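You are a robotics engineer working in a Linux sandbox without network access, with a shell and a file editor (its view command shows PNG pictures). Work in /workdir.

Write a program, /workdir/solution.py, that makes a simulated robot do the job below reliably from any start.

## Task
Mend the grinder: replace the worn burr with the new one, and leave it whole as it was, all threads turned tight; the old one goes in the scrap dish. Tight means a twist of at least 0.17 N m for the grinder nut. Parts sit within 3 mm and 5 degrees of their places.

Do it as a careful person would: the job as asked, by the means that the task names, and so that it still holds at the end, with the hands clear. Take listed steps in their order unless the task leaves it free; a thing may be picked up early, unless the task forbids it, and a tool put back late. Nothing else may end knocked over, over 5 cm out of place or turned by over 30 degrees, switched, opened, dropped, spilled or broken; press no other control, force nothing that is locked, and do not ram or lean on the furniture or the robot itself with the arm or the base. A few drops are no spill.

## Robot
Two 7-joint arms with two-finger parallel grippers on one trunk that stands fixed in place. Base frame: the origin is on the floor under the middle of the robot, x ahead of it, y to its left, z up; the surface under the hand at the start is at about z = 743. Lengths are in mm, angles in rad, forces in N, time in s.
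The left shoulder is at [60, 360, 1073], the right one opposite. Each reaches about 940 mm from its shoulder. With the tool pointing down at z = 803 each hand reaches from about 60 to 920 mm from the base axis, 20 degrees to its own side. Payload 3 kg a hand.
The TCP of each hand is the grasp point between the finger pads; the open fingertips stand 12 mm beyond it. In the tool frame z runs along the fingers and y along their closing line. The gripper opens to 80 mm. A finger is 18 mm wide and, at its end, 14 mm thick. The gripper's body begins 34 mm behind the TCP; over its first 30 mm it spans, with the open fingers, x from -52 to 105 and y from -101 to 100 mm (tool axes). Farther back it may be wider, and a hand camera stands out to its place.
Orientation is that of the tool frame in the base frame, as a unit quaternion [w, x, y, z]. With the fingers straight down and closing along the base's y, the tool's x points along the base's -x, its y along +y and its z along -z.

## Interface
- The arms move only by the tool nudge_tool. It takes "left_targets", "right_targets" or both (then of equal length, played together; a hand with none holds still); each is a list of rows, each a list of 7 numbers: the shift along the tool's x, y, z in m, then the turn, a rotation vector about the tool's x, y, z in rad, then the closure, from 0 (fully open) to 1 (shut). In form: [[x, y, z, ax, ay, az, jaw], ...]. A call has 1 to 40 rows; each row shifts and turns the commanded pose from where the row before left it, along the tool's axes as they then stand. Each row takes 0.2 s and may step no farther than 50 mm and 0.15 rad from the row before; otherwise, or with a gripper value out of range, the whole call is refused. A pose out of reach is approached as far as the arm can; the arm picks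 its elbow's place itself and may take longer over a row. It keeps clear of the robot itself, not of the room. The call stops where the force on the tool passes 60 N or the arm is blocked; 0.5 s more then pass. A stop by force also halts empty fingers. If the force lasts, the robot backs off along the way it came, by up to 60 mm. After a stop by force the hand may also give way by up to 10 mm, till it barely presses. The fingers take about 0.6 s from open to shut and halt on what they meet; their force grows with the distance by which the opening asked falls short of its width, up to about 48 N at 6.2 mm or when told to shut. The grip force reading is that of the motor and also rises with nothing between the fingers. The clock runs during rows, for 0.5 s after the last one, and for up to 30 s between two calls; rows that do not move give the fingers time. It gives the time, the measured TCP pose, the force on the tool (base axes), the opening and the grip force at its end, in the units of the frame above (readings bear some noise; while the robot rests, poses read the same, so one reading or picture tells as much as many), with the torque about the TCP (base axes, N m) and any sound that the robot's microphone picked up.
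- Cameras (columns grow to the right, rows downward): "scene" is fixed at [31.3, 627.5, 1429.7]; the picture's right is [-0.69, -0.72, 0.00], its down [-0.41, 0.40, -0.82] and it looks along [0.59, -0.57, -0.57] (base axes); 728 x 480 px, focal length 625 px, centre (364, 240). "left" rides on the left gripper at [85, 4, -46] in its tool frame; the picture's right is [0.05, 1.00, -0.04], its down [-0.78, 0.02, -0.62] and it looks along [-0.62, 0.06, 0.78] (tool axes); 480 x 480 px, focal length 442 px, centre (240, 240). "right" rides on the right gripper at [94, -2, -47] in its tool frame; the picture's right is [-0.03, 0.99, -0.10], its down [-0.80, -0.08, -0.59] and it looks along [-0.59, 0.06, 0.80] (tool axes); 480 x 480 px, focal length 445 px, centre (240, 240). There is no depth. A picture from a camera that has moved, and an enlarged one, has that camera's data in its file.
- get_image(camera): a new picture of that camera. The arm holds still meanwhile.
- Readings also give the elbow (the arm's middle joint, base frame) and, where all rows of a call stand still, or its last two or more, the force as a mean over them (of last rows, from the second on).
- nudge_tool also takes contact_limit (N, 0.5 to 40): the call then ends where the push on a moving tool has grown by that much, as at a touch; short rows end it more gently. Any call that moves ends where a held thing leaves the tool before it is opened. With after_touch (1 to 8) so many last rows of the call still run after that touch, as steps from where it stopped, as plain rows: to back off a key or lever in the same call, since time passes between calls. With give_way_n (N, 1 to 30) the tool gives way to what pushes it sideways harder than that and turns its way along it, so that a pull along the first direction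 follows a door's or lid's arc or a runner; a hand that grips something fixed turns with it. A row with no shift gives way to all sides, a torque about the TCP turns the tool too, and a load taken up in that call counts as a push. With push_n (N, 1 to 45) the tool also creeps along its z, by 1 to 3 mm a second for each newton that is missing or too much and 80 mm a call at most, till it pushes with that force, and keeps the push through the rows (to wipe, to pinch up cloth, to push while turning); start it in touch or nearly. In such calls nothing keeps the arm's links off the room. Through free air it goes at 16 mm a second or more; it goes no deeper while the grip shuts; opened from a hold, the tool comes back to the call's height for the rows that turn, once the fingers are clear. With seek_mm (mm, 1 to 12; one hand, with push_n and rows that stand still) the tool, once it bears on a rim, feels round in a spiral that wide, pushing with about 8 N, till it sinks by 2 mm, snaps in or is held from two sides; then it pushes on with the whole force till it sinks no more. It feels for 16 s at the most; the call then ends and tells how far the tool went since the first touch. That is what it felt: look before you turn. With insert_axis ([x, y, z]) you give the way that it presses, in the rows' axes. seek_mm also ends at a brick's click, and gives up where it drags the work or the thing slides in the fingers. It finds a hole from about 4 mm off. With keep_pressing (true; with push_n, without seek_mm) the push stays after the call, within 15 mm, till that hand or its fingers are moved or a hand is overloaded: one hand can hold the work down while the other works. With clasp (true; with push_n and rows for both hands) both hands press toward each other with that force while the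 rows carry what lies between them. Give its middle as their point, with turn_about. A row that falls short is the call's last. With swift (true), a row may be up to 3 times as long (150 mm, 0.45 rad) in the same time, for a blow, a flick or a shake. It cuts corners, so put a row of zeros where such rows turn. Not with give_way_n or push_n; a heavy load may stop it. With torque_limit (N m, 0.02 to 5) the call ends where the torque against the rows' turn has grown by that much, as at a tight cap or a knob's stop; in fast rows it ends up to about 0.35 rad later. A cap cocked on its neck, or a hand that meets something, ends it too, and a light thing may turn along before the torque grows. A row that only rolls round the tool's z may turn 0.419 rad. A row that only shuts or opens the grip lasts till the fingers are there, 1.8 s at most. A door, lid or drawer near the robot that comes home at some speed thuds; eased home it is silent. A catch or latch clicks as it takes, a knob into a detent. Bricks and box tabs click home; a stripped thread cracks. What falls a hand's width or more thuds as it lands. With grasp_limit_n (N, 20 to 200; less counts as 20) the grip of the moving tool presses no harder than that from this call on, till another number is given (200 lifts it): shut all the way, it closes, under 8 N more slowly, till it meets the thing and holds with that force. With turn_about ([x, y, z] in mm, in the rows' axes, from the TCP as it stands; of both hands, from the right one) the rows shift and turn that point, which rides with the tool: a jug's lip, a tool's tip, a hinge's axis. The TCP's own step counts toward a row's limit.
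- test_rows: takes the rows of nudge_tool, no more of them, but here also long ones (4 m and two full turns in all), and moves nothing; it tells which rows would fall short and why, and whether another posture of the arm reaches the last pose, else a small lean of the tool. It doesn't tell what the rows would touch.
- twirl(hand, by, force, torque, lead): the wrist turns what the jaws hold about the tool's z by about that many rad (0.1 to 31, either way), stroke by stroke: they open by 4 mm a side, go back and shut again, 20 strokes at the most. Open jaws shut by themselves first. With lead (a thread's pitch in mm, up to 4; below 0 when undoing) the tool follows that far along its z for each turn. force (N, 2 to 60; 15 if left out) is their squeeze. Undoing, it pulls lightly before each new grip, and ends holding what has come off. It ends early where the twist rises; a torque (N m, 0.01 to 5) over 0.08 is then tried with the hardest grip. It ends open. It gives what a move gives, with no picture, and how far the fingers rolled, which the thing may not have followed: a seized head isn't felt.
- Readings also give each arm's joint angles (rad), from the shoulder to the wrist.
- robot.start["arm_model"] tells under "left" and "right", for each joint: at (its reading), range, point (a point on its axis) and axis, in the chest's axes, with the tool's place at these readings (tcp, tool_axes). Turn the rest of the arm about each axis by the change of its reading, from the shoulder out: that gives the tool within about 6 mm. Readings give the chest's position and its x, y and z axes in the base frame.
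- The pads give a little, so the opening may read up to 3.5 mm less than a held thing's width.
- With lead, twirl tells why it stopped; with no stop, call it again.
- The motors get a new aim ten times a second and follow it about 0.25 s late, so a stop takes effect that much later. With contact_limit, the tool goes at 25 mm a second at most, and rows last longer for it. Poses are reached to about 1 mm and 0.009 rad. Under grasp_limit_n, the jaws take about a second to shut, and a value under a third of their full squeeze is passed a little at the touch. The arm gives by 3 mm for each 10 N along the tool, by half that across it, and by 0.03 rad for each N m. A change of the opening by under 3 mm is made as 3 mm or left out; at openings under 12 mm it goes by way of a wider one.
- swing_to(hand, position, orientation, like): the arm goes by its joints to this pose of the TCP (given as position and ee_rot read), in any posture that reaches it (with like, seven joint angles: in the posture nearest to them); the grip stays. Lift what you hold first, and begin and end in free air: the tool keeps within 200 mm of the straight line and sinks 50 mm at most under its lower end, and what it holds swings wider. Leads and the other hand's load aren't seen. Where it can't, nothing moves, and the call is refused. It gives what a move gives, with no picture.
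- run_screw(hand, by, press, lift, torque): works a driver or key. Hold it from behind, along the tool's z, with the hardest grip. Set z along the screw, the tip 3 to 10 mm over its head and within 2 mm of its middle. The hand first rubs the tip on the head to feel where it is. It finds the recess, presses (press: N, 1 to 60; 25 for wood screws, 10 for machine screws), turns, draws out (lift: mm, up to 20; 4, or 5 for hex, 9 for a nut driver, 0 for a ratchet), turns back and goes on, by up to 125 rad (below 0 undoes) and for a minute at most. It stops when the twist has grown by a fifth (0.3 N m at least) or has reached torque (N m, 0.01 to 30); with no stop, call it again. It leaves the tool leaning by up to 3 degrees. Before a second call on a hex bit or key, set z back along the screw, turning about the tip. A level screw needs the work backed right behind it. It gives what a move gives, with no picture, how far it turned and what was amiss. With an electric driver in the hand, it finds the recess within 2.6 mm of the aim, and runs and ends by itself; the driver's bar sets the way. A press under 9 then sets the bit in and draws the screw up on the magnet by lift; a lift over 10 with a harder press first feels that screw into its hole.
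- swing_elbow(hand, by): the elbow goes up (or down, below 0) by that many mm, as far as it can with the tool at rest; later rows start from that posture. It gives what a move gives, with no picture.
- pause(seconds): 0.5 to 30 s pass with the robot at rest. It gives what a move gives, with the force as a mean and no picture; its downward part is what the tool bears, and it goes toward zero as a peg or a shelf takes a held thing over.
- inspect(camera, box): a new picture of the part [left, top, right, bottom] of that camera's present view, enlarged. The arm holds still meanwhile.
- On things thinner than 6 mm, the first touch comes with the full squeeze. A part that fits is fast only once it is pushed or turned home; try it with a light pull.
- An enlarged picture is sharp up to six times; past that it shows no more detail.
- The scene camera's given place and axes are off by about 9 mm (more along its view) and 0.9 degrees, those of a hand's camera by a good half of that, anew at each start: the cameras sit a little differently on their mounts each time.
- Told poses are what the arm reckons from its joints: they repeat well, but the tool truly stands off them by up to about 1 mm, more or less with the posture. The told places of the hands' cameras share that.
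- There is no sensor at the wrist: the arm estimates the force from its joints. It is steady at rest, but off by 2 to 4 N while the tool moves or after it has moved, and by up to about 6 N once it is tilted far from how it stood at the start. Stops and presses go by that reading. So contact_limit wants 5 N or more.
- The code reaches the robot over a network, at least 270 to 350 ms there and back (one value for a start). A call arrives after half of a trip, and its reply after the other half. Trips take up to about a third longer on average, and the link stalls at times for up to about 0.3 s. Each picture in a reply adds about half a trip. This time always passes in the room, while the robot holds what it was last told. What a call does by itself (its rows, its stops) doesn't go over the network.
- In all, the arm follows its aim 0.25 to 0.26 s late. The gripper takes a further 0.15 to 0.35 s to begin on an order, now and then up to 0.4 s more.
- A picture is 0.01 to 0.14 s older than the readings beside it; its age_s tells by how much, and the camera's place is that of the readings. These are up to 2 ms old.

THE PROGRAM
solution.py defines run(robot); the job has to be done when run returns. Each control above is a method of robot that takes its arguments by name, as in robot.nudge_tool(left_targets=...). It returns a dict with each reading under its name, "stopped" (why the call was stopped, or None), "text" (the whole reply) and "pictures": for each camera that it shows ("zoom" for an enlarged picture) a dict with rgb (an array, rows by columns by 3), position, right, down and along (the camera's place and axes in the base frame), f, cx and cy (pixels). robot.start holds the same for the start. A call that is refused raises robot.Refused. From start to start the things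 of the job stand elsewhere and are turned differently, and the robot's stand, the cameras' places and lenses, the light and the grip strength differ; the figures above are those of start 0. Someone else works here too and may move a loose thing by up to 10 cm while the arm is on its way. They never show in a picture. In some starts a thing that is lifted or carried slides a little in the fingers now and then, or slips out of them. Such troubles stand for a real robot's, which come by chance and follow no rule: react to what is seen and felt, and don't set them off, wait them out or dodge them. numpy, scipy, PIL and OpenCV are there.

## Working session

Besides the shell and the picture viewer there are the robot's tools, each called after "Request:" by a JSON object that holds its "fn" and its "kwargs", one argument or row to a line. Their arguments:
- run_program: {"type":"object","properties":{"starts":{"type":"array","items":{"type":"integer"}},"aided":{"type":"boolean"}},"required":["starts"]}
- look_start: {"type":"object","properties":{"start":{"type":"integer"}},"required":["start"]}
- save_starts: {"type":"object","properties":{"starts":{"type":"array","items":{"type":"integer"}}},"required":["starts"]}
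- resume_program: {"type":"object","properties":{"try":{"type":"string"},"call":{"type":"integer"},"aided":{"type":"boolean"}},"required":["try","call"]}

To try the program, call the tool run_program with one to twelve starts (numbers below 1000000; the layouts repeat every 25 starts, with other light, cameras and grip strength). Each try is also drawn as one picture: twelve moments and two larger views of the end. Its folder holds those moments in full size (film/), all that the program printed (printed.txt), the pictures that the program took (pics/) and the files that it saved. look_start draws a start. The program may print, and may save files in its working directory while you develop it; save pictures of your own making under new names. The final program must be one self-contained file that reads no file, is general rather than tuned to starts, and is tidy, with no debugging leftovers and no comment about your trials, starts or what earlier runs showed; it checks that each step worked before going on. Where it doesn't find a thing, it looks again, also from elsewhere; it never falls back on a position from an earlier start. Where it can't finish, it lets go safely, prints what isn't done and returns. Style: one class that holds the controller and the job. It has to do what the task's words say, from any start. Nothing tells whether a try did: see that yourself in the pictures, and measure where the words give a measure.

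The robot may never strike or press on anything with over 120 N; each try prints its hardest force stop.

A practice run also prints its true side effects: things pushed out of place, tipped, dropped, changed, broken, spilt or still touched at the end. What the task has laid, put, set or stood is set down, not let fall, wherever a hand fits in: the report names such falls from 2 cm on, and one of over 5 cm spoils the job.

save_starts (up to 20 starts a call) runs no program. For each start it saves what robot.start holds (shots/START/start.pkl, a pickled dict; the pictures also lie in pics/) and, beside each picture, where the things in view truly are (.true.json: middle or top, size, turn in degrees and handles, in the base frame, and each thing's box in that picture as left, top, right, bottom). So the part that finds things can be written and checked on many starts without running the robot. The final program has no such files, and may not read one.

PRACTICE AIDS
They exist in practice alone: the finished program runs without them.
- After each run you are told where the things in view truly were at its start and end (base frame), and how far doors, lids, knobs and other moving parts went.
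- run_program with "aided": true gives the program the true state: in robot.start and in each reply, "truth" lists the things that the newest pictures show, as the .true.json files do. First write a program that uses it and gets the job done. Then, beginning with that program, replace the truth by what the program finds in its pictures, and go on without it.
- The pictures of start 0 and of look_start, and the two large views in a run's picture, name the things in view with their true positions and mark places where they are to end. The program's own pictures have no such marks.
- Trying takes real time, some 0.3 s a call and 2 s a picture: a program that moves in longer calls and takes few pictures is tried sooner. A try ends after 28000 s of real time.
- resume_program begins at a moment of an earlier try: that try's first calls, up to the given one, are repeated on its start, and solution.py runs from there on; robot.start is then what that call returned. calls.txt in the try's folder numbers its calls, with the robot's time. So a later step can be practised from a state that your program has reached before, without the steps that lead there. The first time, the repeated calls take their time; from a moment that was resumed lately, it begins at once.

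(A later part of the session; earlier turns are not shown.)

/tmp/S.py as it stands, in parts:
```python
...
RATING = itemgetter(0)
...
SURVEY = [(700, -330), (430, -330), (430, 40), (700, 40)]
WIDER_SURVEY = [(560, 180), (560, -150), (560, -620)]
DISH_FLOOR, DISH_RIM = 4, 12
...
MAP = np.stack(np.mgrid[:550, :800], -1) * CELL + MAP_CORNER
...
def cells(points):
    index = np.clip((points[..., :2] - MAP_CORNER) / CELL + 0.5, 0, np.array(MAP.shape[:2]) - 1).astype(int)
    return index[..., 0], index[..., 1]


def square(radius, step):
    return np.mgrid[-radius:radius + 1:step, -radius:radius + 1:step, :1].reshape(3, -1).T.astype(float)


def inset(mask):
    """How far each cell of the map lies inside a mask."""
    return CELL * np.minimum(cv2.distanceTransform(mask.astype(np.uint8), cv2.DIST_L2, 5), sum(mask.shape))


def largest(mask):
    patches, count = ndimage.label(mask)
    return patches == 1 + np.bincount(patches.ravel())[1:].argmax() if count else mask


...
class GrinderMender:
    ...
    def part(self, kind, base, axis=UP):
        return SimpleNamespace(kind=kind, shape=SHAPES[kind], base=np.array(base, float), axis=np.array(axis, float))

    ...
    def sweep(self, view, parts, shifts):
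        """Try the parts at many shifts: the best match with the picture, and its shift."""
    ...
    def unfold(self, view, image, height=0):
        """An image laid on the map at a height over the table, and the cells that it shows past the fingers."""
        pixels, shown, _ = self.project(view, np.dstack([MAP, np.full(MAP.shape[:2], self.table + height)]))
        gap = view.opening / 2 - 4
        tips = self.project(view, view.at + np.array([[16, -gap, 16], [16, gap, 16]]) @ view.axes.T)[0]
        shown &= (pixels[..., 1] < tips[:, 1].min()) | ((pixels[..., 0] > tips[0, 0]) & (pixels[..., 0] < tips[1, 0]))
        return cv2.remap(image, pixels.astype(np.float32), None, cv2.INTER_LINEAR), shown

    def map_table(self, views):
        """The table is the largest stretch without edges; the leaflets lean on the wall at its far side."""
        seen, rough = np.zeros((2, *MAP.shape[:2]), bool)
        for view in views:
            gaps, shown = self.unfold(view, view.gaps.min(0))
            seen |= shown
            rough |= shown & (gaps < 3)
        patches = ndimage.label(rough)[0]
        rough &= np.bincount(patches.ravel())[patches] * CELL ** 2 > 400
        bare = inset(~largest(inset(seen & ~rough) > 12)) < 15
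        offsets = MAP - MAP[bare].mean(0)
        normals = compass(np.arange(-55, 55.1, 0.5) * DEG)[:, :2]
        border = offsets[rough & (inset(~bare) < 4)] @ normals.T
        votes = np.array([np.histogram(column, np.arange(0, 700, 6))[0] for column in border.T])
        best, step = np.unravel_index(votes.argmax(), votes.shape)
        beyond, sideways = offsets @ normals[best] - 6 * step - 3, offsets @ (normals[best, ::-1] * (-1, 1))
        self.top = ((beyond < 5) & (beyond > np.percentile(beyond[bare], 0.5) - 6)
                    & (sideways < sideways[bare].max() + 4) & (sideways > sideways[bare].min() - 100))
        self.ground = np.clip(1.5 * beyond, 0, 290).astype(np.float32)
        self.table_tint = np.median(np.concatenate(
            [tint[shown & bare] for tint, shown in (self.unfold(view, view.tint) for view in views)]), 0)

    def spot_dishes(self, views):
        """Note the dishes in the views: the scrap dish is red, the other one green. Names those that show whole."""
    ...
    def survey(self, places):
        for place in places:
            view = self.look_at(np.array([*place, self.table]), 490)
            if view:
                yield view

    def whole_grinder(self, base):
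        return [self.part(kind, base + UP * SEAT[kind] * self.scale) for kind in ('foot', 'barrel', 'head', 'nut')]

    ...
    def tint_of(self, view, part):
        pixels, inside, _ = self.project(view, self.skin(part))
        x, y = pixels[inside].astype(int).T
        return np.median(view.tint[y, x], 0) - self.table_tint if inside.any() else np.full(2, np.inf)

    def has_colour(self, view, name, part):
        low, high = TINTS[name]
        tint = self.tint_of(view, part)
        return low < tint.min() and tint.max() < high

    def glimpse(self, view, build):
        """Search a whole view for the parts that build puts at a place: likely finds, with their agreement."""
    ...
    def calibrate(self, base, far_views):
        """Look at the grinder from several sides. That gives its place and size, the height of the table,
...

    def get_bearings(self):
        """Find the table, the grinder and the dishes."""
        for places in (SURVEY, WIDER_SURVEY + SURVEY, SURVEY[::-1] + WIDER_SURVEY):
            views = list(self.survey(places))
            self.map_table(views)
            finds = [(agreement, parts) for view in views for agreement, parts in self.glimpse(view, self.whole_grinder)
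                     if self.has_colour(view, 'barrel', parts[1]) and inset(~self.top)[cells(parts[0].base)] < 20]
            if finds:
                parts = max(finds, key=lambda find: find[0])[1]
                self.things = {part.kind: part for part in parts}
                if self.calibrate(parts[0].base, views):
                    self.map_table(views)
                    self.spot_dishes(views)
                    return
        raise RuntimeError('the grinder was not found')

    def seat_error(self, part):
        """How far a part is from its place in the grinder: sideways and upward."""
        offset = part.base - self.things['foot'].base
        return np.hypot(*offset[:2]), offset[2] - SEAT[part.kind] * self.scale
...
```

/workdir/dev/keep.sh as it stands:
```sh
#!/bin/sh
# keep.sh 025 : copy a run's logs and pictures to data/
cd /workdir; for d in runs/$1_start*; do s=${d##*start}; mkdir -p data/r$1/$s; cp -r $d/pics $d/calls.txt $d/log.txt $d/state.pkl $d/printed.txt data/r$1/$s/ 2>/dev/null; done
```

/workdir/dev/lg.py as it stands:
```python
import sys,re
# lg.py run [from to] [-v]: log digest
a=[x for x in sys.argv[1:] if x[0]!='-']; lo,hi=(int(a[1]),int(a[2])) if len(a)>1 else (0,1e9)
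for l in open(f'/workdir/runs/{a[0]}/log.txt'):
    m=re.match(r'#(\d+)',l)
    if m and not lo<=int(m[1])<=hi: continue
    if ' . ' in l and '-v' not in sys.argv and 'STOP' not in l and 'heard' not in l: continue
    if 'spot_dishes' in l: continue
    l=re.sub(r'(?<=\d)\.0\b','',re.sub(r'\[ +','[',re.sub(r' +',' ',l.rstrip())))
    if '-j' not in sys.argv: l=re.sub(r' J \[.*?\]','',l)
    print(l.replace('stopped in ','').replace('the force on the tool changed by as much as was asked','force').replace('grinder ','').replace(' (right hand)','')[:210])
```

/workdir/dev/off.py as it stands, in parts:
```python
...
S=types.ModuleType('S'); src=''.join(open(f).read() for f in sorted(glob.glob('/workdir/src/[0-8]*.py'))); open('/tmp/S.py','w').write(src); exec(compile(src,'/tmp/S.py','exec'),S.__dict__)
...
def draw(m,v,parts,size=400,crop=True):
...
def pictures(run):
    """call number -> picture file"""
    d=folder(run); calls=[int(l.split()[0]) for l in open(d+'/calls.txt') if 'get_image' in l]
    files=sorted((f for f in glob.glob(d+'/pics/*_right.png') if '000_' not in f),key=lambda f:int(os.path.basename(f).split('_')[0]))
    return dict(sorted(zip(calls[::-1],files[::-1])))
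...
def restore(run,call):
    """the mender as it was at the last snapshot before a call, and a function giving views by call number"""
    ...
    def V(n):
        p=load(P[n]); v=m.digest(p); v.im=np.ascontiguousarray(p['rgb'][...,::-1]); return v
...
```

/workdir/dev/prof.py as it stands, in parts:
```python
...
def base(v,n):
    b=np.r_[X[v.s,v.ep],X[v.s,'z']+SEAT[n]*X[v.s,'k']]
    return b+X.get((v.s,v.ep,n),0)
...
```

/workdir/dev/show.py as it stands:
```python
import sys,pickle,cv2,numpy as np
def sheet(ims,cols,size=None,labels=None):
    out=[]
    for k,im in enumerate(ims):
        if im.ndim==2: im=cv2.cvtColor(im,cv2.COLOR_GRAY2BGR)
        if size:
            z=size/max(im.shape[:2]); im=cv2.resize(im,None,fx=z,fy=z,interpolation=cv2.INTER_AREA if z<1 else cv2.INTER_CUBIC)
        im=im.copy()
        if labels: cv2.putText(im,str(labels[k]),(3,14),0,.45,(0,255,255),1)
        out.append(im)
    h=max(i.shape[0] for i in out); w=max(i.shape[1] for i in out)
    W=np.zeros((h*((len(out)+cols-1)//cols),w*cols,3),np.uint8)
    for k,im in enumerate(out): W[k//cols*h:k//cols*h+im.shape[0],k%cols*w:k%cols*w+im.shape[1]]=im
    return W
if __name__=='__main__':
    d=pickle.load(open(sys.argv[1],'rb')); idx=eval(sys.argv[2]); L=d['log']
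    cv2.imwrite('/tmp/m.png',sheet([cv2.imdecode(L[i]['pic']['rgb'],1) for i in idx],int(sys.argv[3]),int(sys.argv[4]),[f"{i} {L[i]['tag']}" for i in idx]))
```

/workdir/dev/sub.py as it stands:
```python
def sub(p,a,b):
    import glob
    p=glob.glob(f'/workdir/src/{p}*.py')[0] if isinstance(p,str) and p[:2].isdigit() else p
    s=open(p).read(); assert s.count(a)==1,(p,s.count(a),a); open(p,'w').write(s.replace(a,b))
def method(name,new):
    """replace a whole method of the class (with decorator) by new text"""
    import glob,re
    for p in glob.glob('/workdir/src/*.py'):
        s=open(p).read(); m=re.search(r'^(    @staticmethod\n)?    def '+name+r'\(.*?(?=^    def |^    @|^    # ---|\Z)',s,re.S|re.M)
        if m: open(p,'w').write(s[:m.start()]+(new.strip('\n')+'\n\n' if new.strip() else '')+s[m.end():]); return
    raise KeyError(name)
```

Request:
{"fn": "run_program", "kwargs": {
  "starts": [0,1,2,4,5,7,8,10,11,21,14,6],
  "aided": true
}}

```text
start 0: the program ran to its end; ended at 788 s after 369 calls; force stops 0; side effects: none; picture: runs/029_start0/film.png
truly, at the start (base frame, mm): grinder foot middle [401.0, 61.0, 821.0], turned -144.0 degrees; burr middle [390.0, 204.0, 756.0], turned -31.0 degrees; grinder barrel middle [401.0, 61.0, 810.0], turned -144.0 degrees; grinder head middle [401.0, 61.0, 870.0], turned -144.0 degrees; grinder nut middle [401.0, 62.0, 899.0], turned -78.0 degrees; mill scrap top [549.0, 132.0, 747.0], turned -172.0 degrees; box leaflet middle [923.0, -259.0, 880.0], turned -80.0 degrees; scrap dish middle [549.0, 132.0, 749.0], turned -172.0 degrees; spares dish middle [388.0, 219.0, 749.0], turned -82.0 degrees; grinder leaflet middle [848.0, 169.0, 880.0], turned -80.0 degrees
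truly, at the end (base frame, mm): grinder foot middle [401.0, 61.0, 821.0], turned -145.0 degrees; grinder barrel middle [402.0, 60.0, 809.0], turned -140.0 degrees; grinder head middle [402.0, 61.0, 870.0], turned -135.0 degrees; grinder nut middle [401.0, 61.0, 898.0], turned 162.0 degrees; worn burr middle [549.0, 132.0, 756.0], turned 156.0 degrees; mill scrap top [549.0, 132.0, 747.0], turned -172.0 degrees; spares dish middle [387.0, 220.0, 749.0], turned -82.0 degrees
Trying again: the nut slipped out of the fingers.
Trying again: the barrel is not where it was.

start 1: the program ran to its end; ended at 687 s after 335 calls; force stops 0; side effects: none; picture: runs/029_start1/film.png
truly, at the start (base frame, mm): grinder foot middle [500.0, -80.0, 819.0], turned -54.0 degrees; burr middle [501.0, 41.0, 757.0], turned 162.0 degrees; grinder barrel middle [500.0, -80.0, 808.0], turned -54.0 degrees; grinder head middle [500.0, -80.0, 866.0], turned -54.0 degrees; grinder nut middle [500.0, -80.0, 894.0], turned -55.0 degrees; mill scrap top [688.0, 22.0, 748.0], turned 73.0 degrees; spares dish middle [523.0, 45.0, 750.0], turned -94.0 degrees; scrap dish middle [688.0, 22.0, 750.0], turned 73.0 degrees
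truly, at the end (base frame, mm): grinder foot middle [502.0, -83.0, 819.0], turned -55.0 degrees; burr middle [503.0, -83.0, 772.0], turned 175.0 degrees; grinder barrel middle [503.0, -84.0, 808.0], turned 70.0 degrees; grinder head middle [502.0, -83.0, 866.0], turned -5.0 degrees; grinder nut middle [502.0, -83.0, 893.0], turned -29.0 degrees; mill scrap top [688.0, 22.0, 748.0], turned 73.0 degrees
Trying again: the head slipped out of the fingers.
Trying again: the right arm fell short.
Trying again: the right arm fell short.

start 2: the program ran to its end; ended at 801 s after 354 calls; force stops 0; side effects: none; picture: runs/029_start2/film.png
truly, at the start (base frame, mm): grinder foot middle [584.0, -170.0, 817.0], turned -107.0 degrees; burr middle [371.0, -23.0, 751.0], turned 140.0 degrees; grinder barrel middle [584.0, -170.0, 805.0], turned -107.0 degrees; grinder head middle [584.0, -170.0, 866.0], turned -107.0 degrees; grinder nut middle [584.0, -170.0, 894.0], turned -107.0 degrees; mill scrap top [593.0, -24.0, 741.0], turned -140.0 degrees; scrap dish middle [593.0, -24.0, 743.0], turned -140.0 degrees
truly, at the end (base frame, mm): grinder foot middle [584.0, -172.0, 817.0], turned -107.0 degrees; grinder barrel middle [584.0, -173.0, 805.0], turned -48.0 degrees; grinder head middle [584.0, -173.0, 866.0], turned -98.0 degrees; grinder nut middle [584.0, -172.0, 894.0], turned -158.0 degrees; mill scrap top [593.0, -24.0, 741.0], turned -140.0 degrees
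Trying again: the barrel slipped out of the fingers.

start 4: the program ran to its end; ended at 784 s after 353 calls; force stops 0; side effects: none; picture: runs/029_start4/film.png
truly, at the start (base frame, mm): grinder foot middle [585.0, -84.0, 828.0], turned -28.0 degrees; burr middle [422.0, -8.0, 762.0], turned 58.0 degrees; grinder barrel middle [585.0, -84.0, 817.0], turned -28.0 degrees; grinder head middle [585.0, -84.0, 877.0], turned -28.0 degrees; grinder nut middle [585.0, -84.0, 906.0], turned -173.0 degrees; mill scrap top [686.0, 59.0, 753.0], turned -60.0 degrees; grinder leaflet middle [879.0, 78.0, 875.0], turned -57.0 degrees; scrap dish middle [686.0, 59.0, 755.0], turned -60.0 degrees
truly, at the end (base frame, mm): grinder foot middle [587.0, -88.0, 828.0], turned -25.0 degrees; grinder barrel middle [587.0, -88.0, 817.0], turned -14.0 degrees; grinder head middle [588.0, -88.0, 877.0], turned -16.0 degrees; grinder nut middle [587.0, -88.0, 906.0], turned -14.0 degrees; worn burr middle [699.0, 69.0, 762.0], turned 15.0 degrees; mill scrap top [699.0, 70.0, 753.0], turned -53.0 degrees
Trying again: the worn burr slipped out of the fingers.

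start 5: the program ran to its end; ended at 757 s after 352 calls; force stops 0; side effects: none; picture: runs/029_start5/film.png
truly, at the start (base frame, mm): grinder foot middle [433.0, 46.0, 815.0], turned -160.0 degrees; burr middle [427.0, 172.0, 753.0], turned -108.0 degrees; grinder barrel middle [433.0, 46.0, 804.0], turned -160.0 degrees; grinder head middle [433.0, 46.0, 862.0], turned -160.0 degrees; grinder nut middle [433.0, 46.0, 891.0], turned 86.0 degrees; mill scrap top [581.0, 90.0, 744.0], turned -50.0 degrees; scrap dish middle [581.0, 90.0, 746.0], turned -50.0 degrees; grinder leaflet middle [856.0, 122.0, 877.0], turned -80.0 degrees; spares dish middle [417.0, 159.0, 746.0], turned -68.0 degrees
truly, at the end (base frame, mm): grinder foot middle [434.0, 45.0, 815.0], turned -160.0 degrees; grinder barrel middle [435.0, 45.0, 804.0], turned -145.0 degrees; grinder head middle [435.0, 45.0, 862.0], turned -150.0 degrees; grinder nut middle [434.0, 45.0, 889.0], turned -80.0 degrees; worn burr middle [580.0, 92.0, 753.0], turned -155.0 degrees; mill scrap top [581.0, 90.0, 744.0], turned -50.0 degrees
Trying again: the new burr slipped out of the fingers.

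start 7: the program ran to its end; ended at 561 s after 315 calls; force stops 0; side effects: none; picture: runs/029_start7/film.png
truly, at the start (base frame, mm): grinder foot middle [477.0, 57.0, 824.0], turned -114.0 degrees; burr middle [317.0, 22.0, 761.0], turned -19.0 degrees; grinder barrel middle [477.0, 57.0, 813.0], turned -114.0 degrees; grinder head middle [477.0, 57.0, 871.0], turned -114.0 degrees; grinder nut middle [477.0, 57.0, 900.0], turned 96.0 degrees; mill scrap top [515.0, 201.0, 752.0], turned -75.0 degrees; scrap dish middle [515.0, 201.0, 754.0], turned -75.0 degrees
truly, at the end (base frame, mm): grinder foot middle [479.0, 57.0, 824.0], turned -111.0 degrees; burr middle [478.0, 58.0, 777.0], turned -4.0 degrees; grinder barrel middle [465.0, -126.0, 776.0], turned -127.0 degrees; grinder head middle [459.0, -194.0, 769.0], turned -130.0 degrees; grinder nut middle [581.0, -160.0, 756.0], turned -135.0 degrees; worn burr middle [515.0, 199.0, 761.0], turned -100.0 degrees; mill scrap top [516.0, 201.0, 752.0], turned -75.0 degrees; scrap dish middle [516.0, 201.0, 754.0], turned -75.0 degrees
Trying again: the head slipped out of the fingers.
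Trying again: the hand does not get at the barrel.
Trying again: the hand does not get at the barrel.
Trying again: the hand does not get at the barrel.
Trying again: the hand does not get at the barrel.
Trying again: the hand does not get at the barrel.
Trying again: the hand does not get at the barrel.
Trying again: the hand does not get at the barrel.
Trying again: the hand does not get at the barrel.
Trying again: the hand does not get at the barrel.
Trying again: the hand does not get at the barrel.
Trying again: the hand does not get at the barrel.
Trying again: the hand does not get at the barrel.
Trying again: the hand does not get at the barrel.
Giving up: it did not work in several tries. Not done: put on the barrel, put on the head, put on the nut, scrap the worn burr.

start 8: the program ran to its end; ended at 831 s after 395 calls; force stops 0; side effects: none; picture: runs/029_start8/film.png
truly, at the start (base frame, mm): grinder foot middle [435.0, -60.0, 827.0], turned -118.0 degrees; burr middle [350.0, 141.0, 761.0], turned -74.0 degrees; grinder barrel middle [435.0, -60.0, 815.0], turned -118.0 degrees; grinder head middle [435.0, -60.0, 876.0], turned -118.0 degrees; grinder nut middle [435.0, -60.0, 906.0], turned 31.0 degrees; mill scrap top [535.0, 123.0, 752.0], turned -95.0 degrees; box leaflet middle [762.0, -432.0, 885.0], turned -93.0 degrees; grinder leaflet middle [809.0, 5.0, 885.0], turned -92.0 degrees; scrap dish middle [535.0, 123.0, 754.0], turned -95.0 degrees
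truly, at the end (base frame, mm): grinder foot middle [437.0, -63.0, 827.0], turned -119.0 degrees; grinder barrel middle [438.0, -62.0, 815.0], turned -109.0 degrees; grinder head middle [437.0, -63.0, 876.0], turned -140.0 degrees; grinder nut middle [437.0, -63.0, 904.0], turned 110.0 degrees; worn burr middle [538.0, 125.0, 761.0], turned -95.0 degrees; mill scrap top [535.0, 123.0, 752.0], turned -95.0 degrees; box leaflet middle [762.0, -432.0, 885.0], turned -93.0 degrees
Trying again: the nut slipped out of the fingers.
Trying again: the head slipped out of the fingers.

start 10: the program ran to its end; ended at 821 s after 369 calls; force stops 0; side effects: none; picture: runs/029_start10/film.png
truly, at the start (base frame, mm): grinder foot middle [501.0, 32.0, 825.0], turned -81.0 degrees; burr middle [401.0, 138.0, 760.0], turned -119.0 degrees; grinder barrel middle [501.0, 32.0, 813.0], turned -81.0 degrees; grinder head middle [501.0, 32.0, 873.0], turned -81.0 degrees; grinder nut middle [501.0, 32.0, 903.0], turned -163.0 degrees; mill scrap top [558.0, 223.0, 750.0], turned 105.0 degrees; scrap dish middle [558.0, 223.0, 752.0], turned 105.0 degrees; spares dish middle [424.0, 132.0, 752.0], turned -66.0 degrees; grinder leaflet middle [860.0, 222.0, 884.0], turned -78.0 degrees
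truly, at the end (base frame, mm): grinder foot middle [507.0, 29.0, 825.0], turned -82.0 degrees; grinder barrel middle [509.0, 29.0, 813.0], turned -69.0 degrees; mill scrap top [558.0, 223.0, 750.0], turned 105.0 degrees; scrap dish middle [558.0, 223.0, 752.0], turned 105.0 degrees
Trying again: the nut slipped out of the fingers.

start 11: the program ran to its end; ended at 714 s after 323 calls; force stops 0; side effects: none; picture: runs/029_start11/film.png
truly, at the start (base frame, mm): grinder foot middle [514.0, -139.0, 813.0], turned -116.0 degrees; burr middle [385.0, -16.0, 744.0], turned -72.0 degrees; grinder barrel middle [514.0, -139.0, 801.0], turned -116.0 degrees; grinder head middle [514.0, -139.0, 864.0], turned -116.0 degrees; grinder nut middle [514.0, -139.0, 895.0], turned 177.0 degrees; mill scrap top [552.0, 15.0, 734.0], turned -97.0 degrees
truly, at the end (base frame, mm): grinder foot middle [515.0, -142.0, 813.0], turned -118.0 degrees; grinder barrel middle [516.0, -143.0, 801.0], turned -109.0 degrees; grinder head middle [515.0, -143.0, 864.0], turned -109.0 degrees; mill scrap top [552.0, 15.0, 734.0], turned -97.0 degrees

start 21: the program ran to its end; ended at 727 s after 343 calls; force stops 0; side effects: none; picture: runs/029_start21/film.png
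truly, at the start (base frame, mm): grinder foot middle [598.0, -31.0, 829.0], turned -97.0 degrees; burr middle [678.0, 139.0, 759.0], turned -107.0 degrees; grinder barrel middle [598.0, -31.0, 817.0], turned -97.0 degrees; grinder head middle [598.0, -31.0, 881.0], turned -97.0 degrees; grinder nut middle [598.0, -31.0, 912.0], turned -135.0 degrees; mill scrap top [711.0, -96.0, 749.0], turned -50.0 degrees; scrap dish middle [711.0, -96.0, 751.0], turned -50.0 degrees
truly, at the end (base frame, mm): grinder foot middle [600.0, -32.0, 829.0], turned -97.0 degrees; burr middle [600.0, -31.0, 777.0], turned -126.0 degrees; grinder barrel middle [600.0, -32.0, 817.0], turned -82.0 degrees; grinder head middle [600.0, -32.0, 881.0], turned -108.0 degrees; grinder nut middle [600.0, -32.0, 911.0], turned -115.0 degrees; worn burr middle [709.0, -95.0, 759.0], turned -21.0 degrees; mill scrap top [711.0, -96.0, 749.0], turned -50.0 degrees
Trying again: there is no room to set the worn burr down.

start 14: the program ran to its end; ended at 102 s after 67 calls; force stops 0; side effects: none; picture: runs/029_start14/film.png
truly, at the start (base frame, mm): grinder foot middle [713.0, -97.0, 811.0], turned -3.0 degrees; burr middle [525.0, -7.0, 746.0], turned -18.0 degrees; grinder barrel middle [713.0, -97.0, 799.0], turned -3.0 degrees; grinder head middle [713.0, -97.0, 859.0], turned -3.0 degrees; grinder nut middle [713.0, -97.0, 887.0], turned -3.0 degrees; mill scrap top [699.0, 134.0, 737.0], turned -19.0 degrees; scrap dish middle [699.0, 134.0, 739.0], turned -19.0 degrees; spares dish middle [544.0, -27.0, 739.0], turned -36.0 degrees
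truly, at the end (base frame, mm): grinder foot middle [713.0, -97.0, 811.0], turned -3.0 degrees; burr middle [525.0, -7.0, 746.0], turned -18.0 degrees; grinder barrel middle [713.0, -97.0, 799.0], turned -3.0 degrees; grinder head middle [713.0, -97.0, 859.0], turned -3.0 degrees; grinder nut middle [713.0, -97.0, 887.0], turned -3.0 degrees; mill scrap top [699.0, 134.0, 737.0], turned -19.0 degrees
Giving up: the grinder was not found. Not done: prepare the new burr, lay aside the nut, lay aside the head, lay aside the barrel, scrap the worn burr, put on the new burr, put on the barrel, put on the head, put on the nut, scrap the worn burr.

start 6: the program ran to its end; ended at 717 s after 327 calls; force stops 0; side effects: none; picture: runs/029_start6/film.png
truly, at the start (base frame, mm): grinder foot middle [764.0, -15.0, 821.0], turned -74.0 degrees; burr middle [457.0, 2.0, 757.0], turned 104.0 degrees; grinder barrel middle [764.0, -15.0, 809.0], turned -74.0 degrees; grinder head middle [764.0, -15.0, 869.0], turned -74.0 degrees; grinder nut middle [764.0, -15.0, 897.0], turned -74.0 degrees; mill scrap top [615.0, -33.0, 748.0], turned -75.0 degrees; scrap dish middle [615.0, -33.0, 750.0], turned -75.0 degrees; grinder leaflet middle [946.0, -40.0, 881.0], turned -89.0 degrees; spares dish middle [455.0, 27.0, 750.0], turned -130.0 degrees
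truly, at the end (base frame, mm): grinder foot middle [766.0, -17.0, 821.0], turned -74.0 degrees; grinder barrel middle [766.0, -18.0, 809.0], turned -59.0 degrees; grinder head middle [766.0, -17.0, 869.0], turned -67.0 degrees; grinder nut middle [766.0, -17.0, 896.0], turned -92.0 degrees; worn burr middle [615.0, -33.0, 757.0], turned -32.0 degrees; mill scrap top [615.0, -33.0, 748.0], turned -75.0 degrees
```

```bash
cd /workdir; dev/keep.sh 029; cp -r src data/src_v2; python dev/lg.py 029_start14 | cut -c1-150 | head -12; cat > /tmp/h2.py <<'EOF'
import sys,re; sys.path.insert(0,'/workdir/dev')
from off import *
run='029_start14'; m,V=restore(run,0); ks=list(pictures(run)); print(ks); vs=[V(k) for k in ks[:4]]
m.map_table(vs); ims=[]
for v in vs+[V(k) for k in ks[4:7]]:
    g=m.glimpse(v,m.whole_grinder); T=m.whole_grinder(np.array([713,-97,m.table])); s,e=m.sweep(v,T,S.square(44,2)); T=m.whole_grinder(T[0].base+e)
    print([(round(float(a),2),p[0].base[:2].astype(int).tolist(),bool(m.has_colour(v,'barrel',p[1]))) for a,p in g],round(s,2),m.tint_of(v,T[1]),S.inset(~m.top)[S.cells(T[0].base)])
    ims.append(draw(m,v,T,380,False))
ims.append(cv2.resize(np.dstack([m.top*255]*3).astype(np.uint8),(380,380)))
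cv2.imwrite('/tmp/m.png',sheet(ims,4))
EOF
python /tmp/h2.py
```

```text
#0 0s == prepare new burr
#16 23s calibrate -> False
#40 59s calibrate -> False
#64 98s calibrate -> False
#64 98s !! prepare new burr RuntimeError('the was not found')
#65 100s recover ->
#67 102s END scale 0.9999999999961681 table 741 eye [0 0 0] real 93.8193953037262
[4, 7, 10, 13, 16, 19, 22, 25, 28, 31, 34, 37, 40, 43, 46, 49, 52, 55, 58, 61, 64]
[(0.17, [515, -359], True), (0.12, [568, -315], True), (0.12, [616, -464], True), (0.09, [552, -344], True), (0.1, [519, -304], False)] 0.4 [0.31 0.32] 87.100784
[(0.08, [387, -320], True), (0.07, [308, -180], False), (0.12, [260, -151], False), (0.12, [360, -163], False), (0.11, [412, -213], True)] 0.08 [0.22 0.21] 85.894585
[(0.13, [331, -83], True), (0.13, [388, -96], True), (0.1, [375, -75], True), (0.19, [500, -31], False), (0.12, [379, -76], True)] 0.14 [-0.02 -0.03] 99.46358
[(0.22, [536, -55], False), (0.2, [508, -99], False)] 0.57 [0.28 0.27] 99.07598
[(0.09, [240, -76], False), (0.12, [312, -172], False), (0.06, [299, -103], False), (0.09, [300, -76], False), (0.16, [499, -47], False)] 0.41 [0.27 0.25] 79.51939
[(0.21, [539, 3], False)] 0.0 [inf inf] 41.956593
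[(0.23, [544, -64], False), (0.13, [435, -207], False), (0.13, [503, -228], True), (0.16, [540, -276], True), (0.11, [448, -243], True)] 0.59 [0.28 0.26] 93.08838
```

View /tmp/m.png

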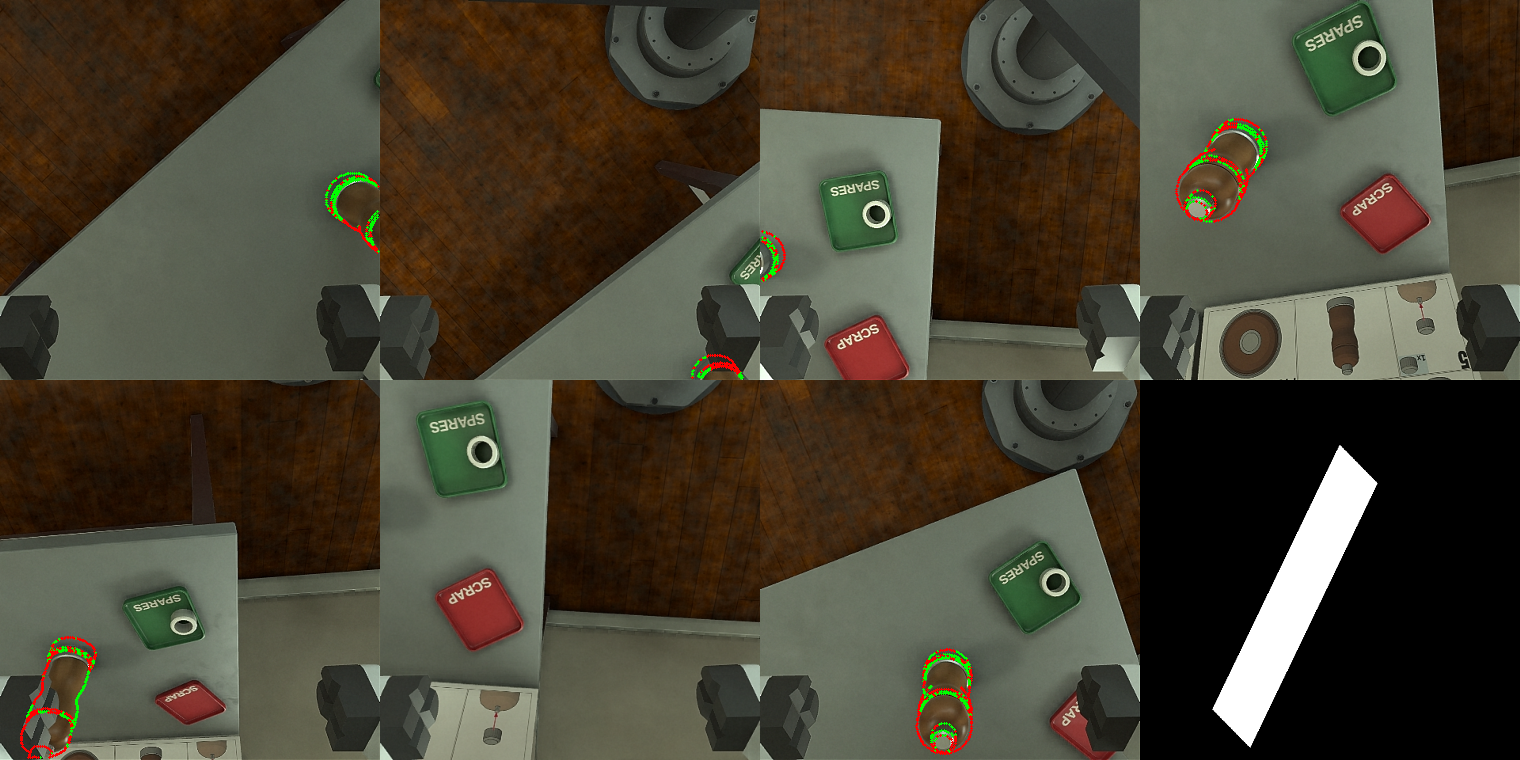

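```bash
cd /workdir && cat > /tmp/e6.py <<'EOF'
import sys,re,glob; sys.path.insert(0,'/workdir/dev')
from sub import *
sub('00','''def largest(mask):
    patches, count = ndimage.label(mask)
    return patches == 1 + np.bincount(patches.ravel())[1:].argmax() if count else mask
''','''def main_patch(mask, middle):
    """The patch of a mask that fills most of the map around a point."""
    patches, count = ndimage.label(mask)
    nearness = np.exp(-((MAP - middle[:2]) ** 2).sum(2) / 180 ** 2)
    return patches == 1 + np.bincount(patches.ravel(), nearness.ravel())[1:].argmax() if count else mask
''')
sub('40','''    def map_table(self, views):
        """The table is the largest stretch without edges; the leaflets lean on the wall at its far side."""''','''    def map_table(self, views, middle):
        """The table is the stretch without edges around a point; the leaflets lean on the wall at its far side."""''')
sub('40',"~largest(inset(seen & ~rough) > 12))","~main_patch(inset(seen & ~rough) > 12, middle))")
sub('00',"WIDER_SURVEY =","WORKPLACE = np.array([620, -30])\nWIDER_SURVEY =")
method('get_bearings','''
    def get_bearings(self):
        """Find the table, the grinder and the dishes."""
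        for places in (SURVEY, WIDER_SURVEY + SURVEY, SURVEY[::-1] + WIDER_SURVEY):
            views = list(self.survey(places))
            for middle in [WORKPLACE, *np.array(SURVEY)]:
                self.map_table(views, middle)
                finds = [(agreement, parts) for view in views for agreement, parts in self.glimpse(view, self.whole_grinder)
                         if self.has_colour(view, 'barrel', parts[1]) and inset(~self.top)[cells(parts[0].base)] < 20]
                agreement, parts = max(finds, key=RATING, default=(0, None))
                if agreement > 0.27:
                    self.things = {part.kind: part for part in parts}
                    if not self.calibrate(parts[0].base, views):
                        break
                    self.map_table(views, middle)
                    self.spot_dishes(views)
                    return
        raise RuntimeError('the grinder was not found')
''')
EOF
python /tmp/e6.py; cat > dev/maps.py <<'EOF'
import sys,re; sys.path.insert(0,'/workdir/dev')
from off import *
ims=[]
for run in sys.argv[1:]:
    m,V=restore(run,0); ks=list(pictures(run)); vs=[V(k) for k in ks[:4]]
    m.map_table(vs,S.WORKPLACE); im=np.zeros((*S.MAP.shape[:2],3),np.uint8)
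    for v in vs:
        a,sh=m.unfold(v,v.im); im[sh]=a[sh]
    f=[(a,p) for v in vs for a,p in m.glimpse(v,m.whole_grinder) if m.has_colour(v,'barrel',p[1]) and S.inset(~m.top)[S.cells(p[0].base)]<20]
    a,p=max(f,key=S.RATING); print(run[-2:].strip('/'),f'{a:.2f}',end=' | ')
    im=np.clip(im*1.4,0,255).astype(np.uint8); e=m.top&(S.inset(m.top)<9); im[e]=(0,255,255); cv2.putText(im,run[-2:],(10,60),0,2,(255,255,255),4)
    ims.append(cv2.resize(im,(320,220),interpolation=cv2.INTER_AREA))
cv2.imwrite('/tmp/m.png',sheet(ims,5))
EOF
python dev/maps.py data/r029/* data/r026/* data/r023/13
```

```text
0 0.60 | 1 0.60 | 10 0.51 | 11 0.59 | 14 0.56 | 2 0.55 | 21 0.47 | 4 0.55 | 5 0.51 | 6 0.41 | 7 0.51 | 8 0.64 | 12 0.57 | 15 0.63 | 16 0.39 | 18 0.69 | 19 0.63 | 20 0.56 | 21 0.47 | 22 0.18 | 23 0.55 | 24 0.48 | 3 0.46 | 9 0.46 | 13 0.52 | 
```

View /tmp/m.png

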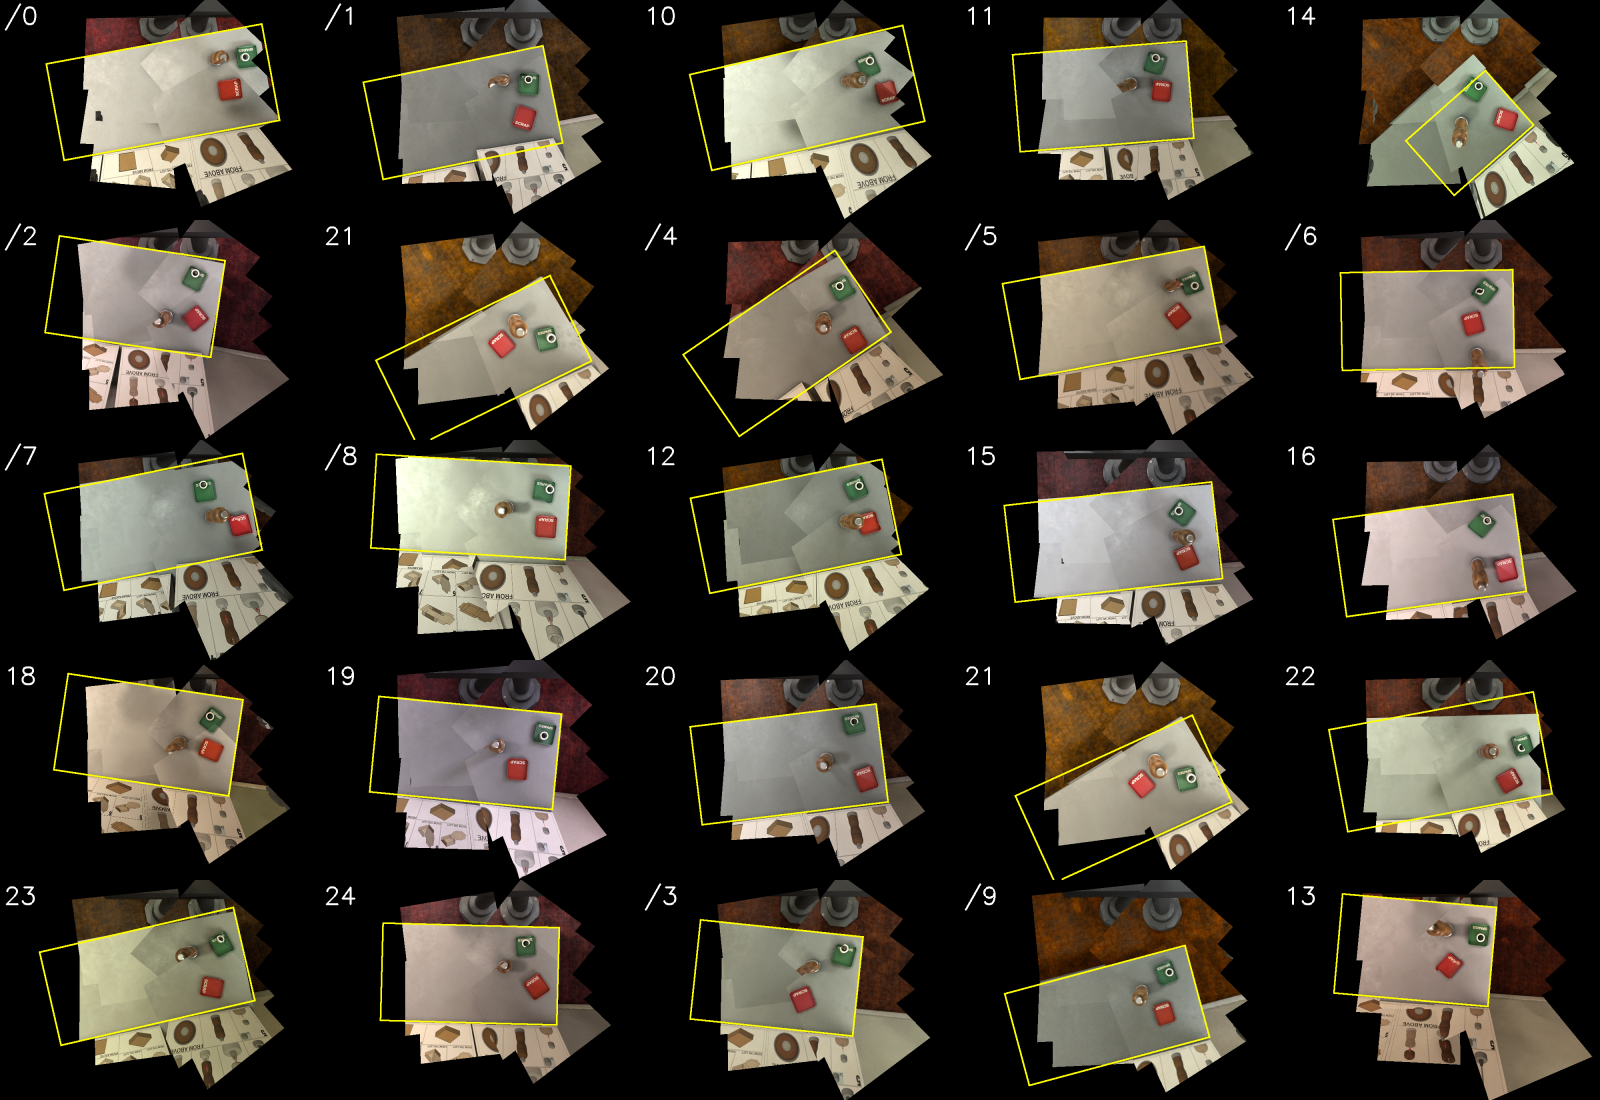

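```bash
cd /workdir && python dev/lg.py 029_start7 | grep -v "twist\|spot True\|find_stack" | awk '/slipped/&&!f{f=1} f' | cut -c1-150 | head -8;  python dev/lg.py 029_start7 | grep -v "twist\|find_stack" | awk '/== put_on barrel/&&!f{f=1} f' | cut -c1-130 | head -8; python dev/lg.py 029_start7 | grep "TRUE barrel\|TRUE head" | tail -9
```

```text
#109 250s !! set_down LookupError('the head slipped out of the fingers')
#109 250s !! lay_aside head LookupError('the head slipped out of the fingers')
#111 255s recover ->
#111 255s == lay_aside head
#123 272s confirm head -> head [461.8 -190.2 768.4] tilt 1 err [0.8 0.8 -0.6] truetilt 0
#123 272s hunt head ->
#123 272s find head -> head [461.8 -190.2 768.4] tilt 1 err [0.8 0.8 -0.6] truetilt 0
#123 272s lay_aside head -> True
#184 380s == put_on barrel
#185 380s spot True 0.8 foot [478 56.2 824.8] tilt 0 err [-0 0.2 0.8] truetilt 0 | new burr [477.9 55.7 778.2] tilt 0 err [-0.1 -0
#188 385s spot True 0.87 barrel [550.4 -338.5 793.9] tilt 0 err [0.4 0.5 -0.1] truetilt 0
#188 385s find barrel -> barrel [550.4 -338.5 793.9] tilt 0 err [0.4 0.5 -0.1] truetilt 0
#191 390s spot True 0.85 barrel [550.2 -338.6 793.9] tilt 0 err [0.2 0.4 -0.1] truetilt 0
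#193 392s spot True 0.88 barrel [550 -338.6 793.9] tilt 0 err [0 0.4 -0.1] truetilt 0
#195 398s pick barrel -> True
#196 398s DROP barrel
#211 434s TRUE barrel [483, 49, 848] tilt 14 yaw -99
#212 436s TRUE barrel [484, 49, 844] tilt 13 yaw -99
#213 437s TRUE barrel [481, 50, 848] tilt 14 yaw -98
#214 438s TRUE barrel [482, 49, 845] tilt 14 yaw -98
#215 439s TRUE barrel [486, 45, 842] tilt 11 yaw -100
#216 441s TRUE barrel [506, -72, 777] tilt 90 yaw 53
#217 441s TRUE barrel [486, -98, 777] tilt 90 yaw 53
#218 441s TRUE barrel [466, -125, 776] tilt 90 yaw -127
#218 441s TRUE head [459, -194, 769] tilt 0 yaw -130
```

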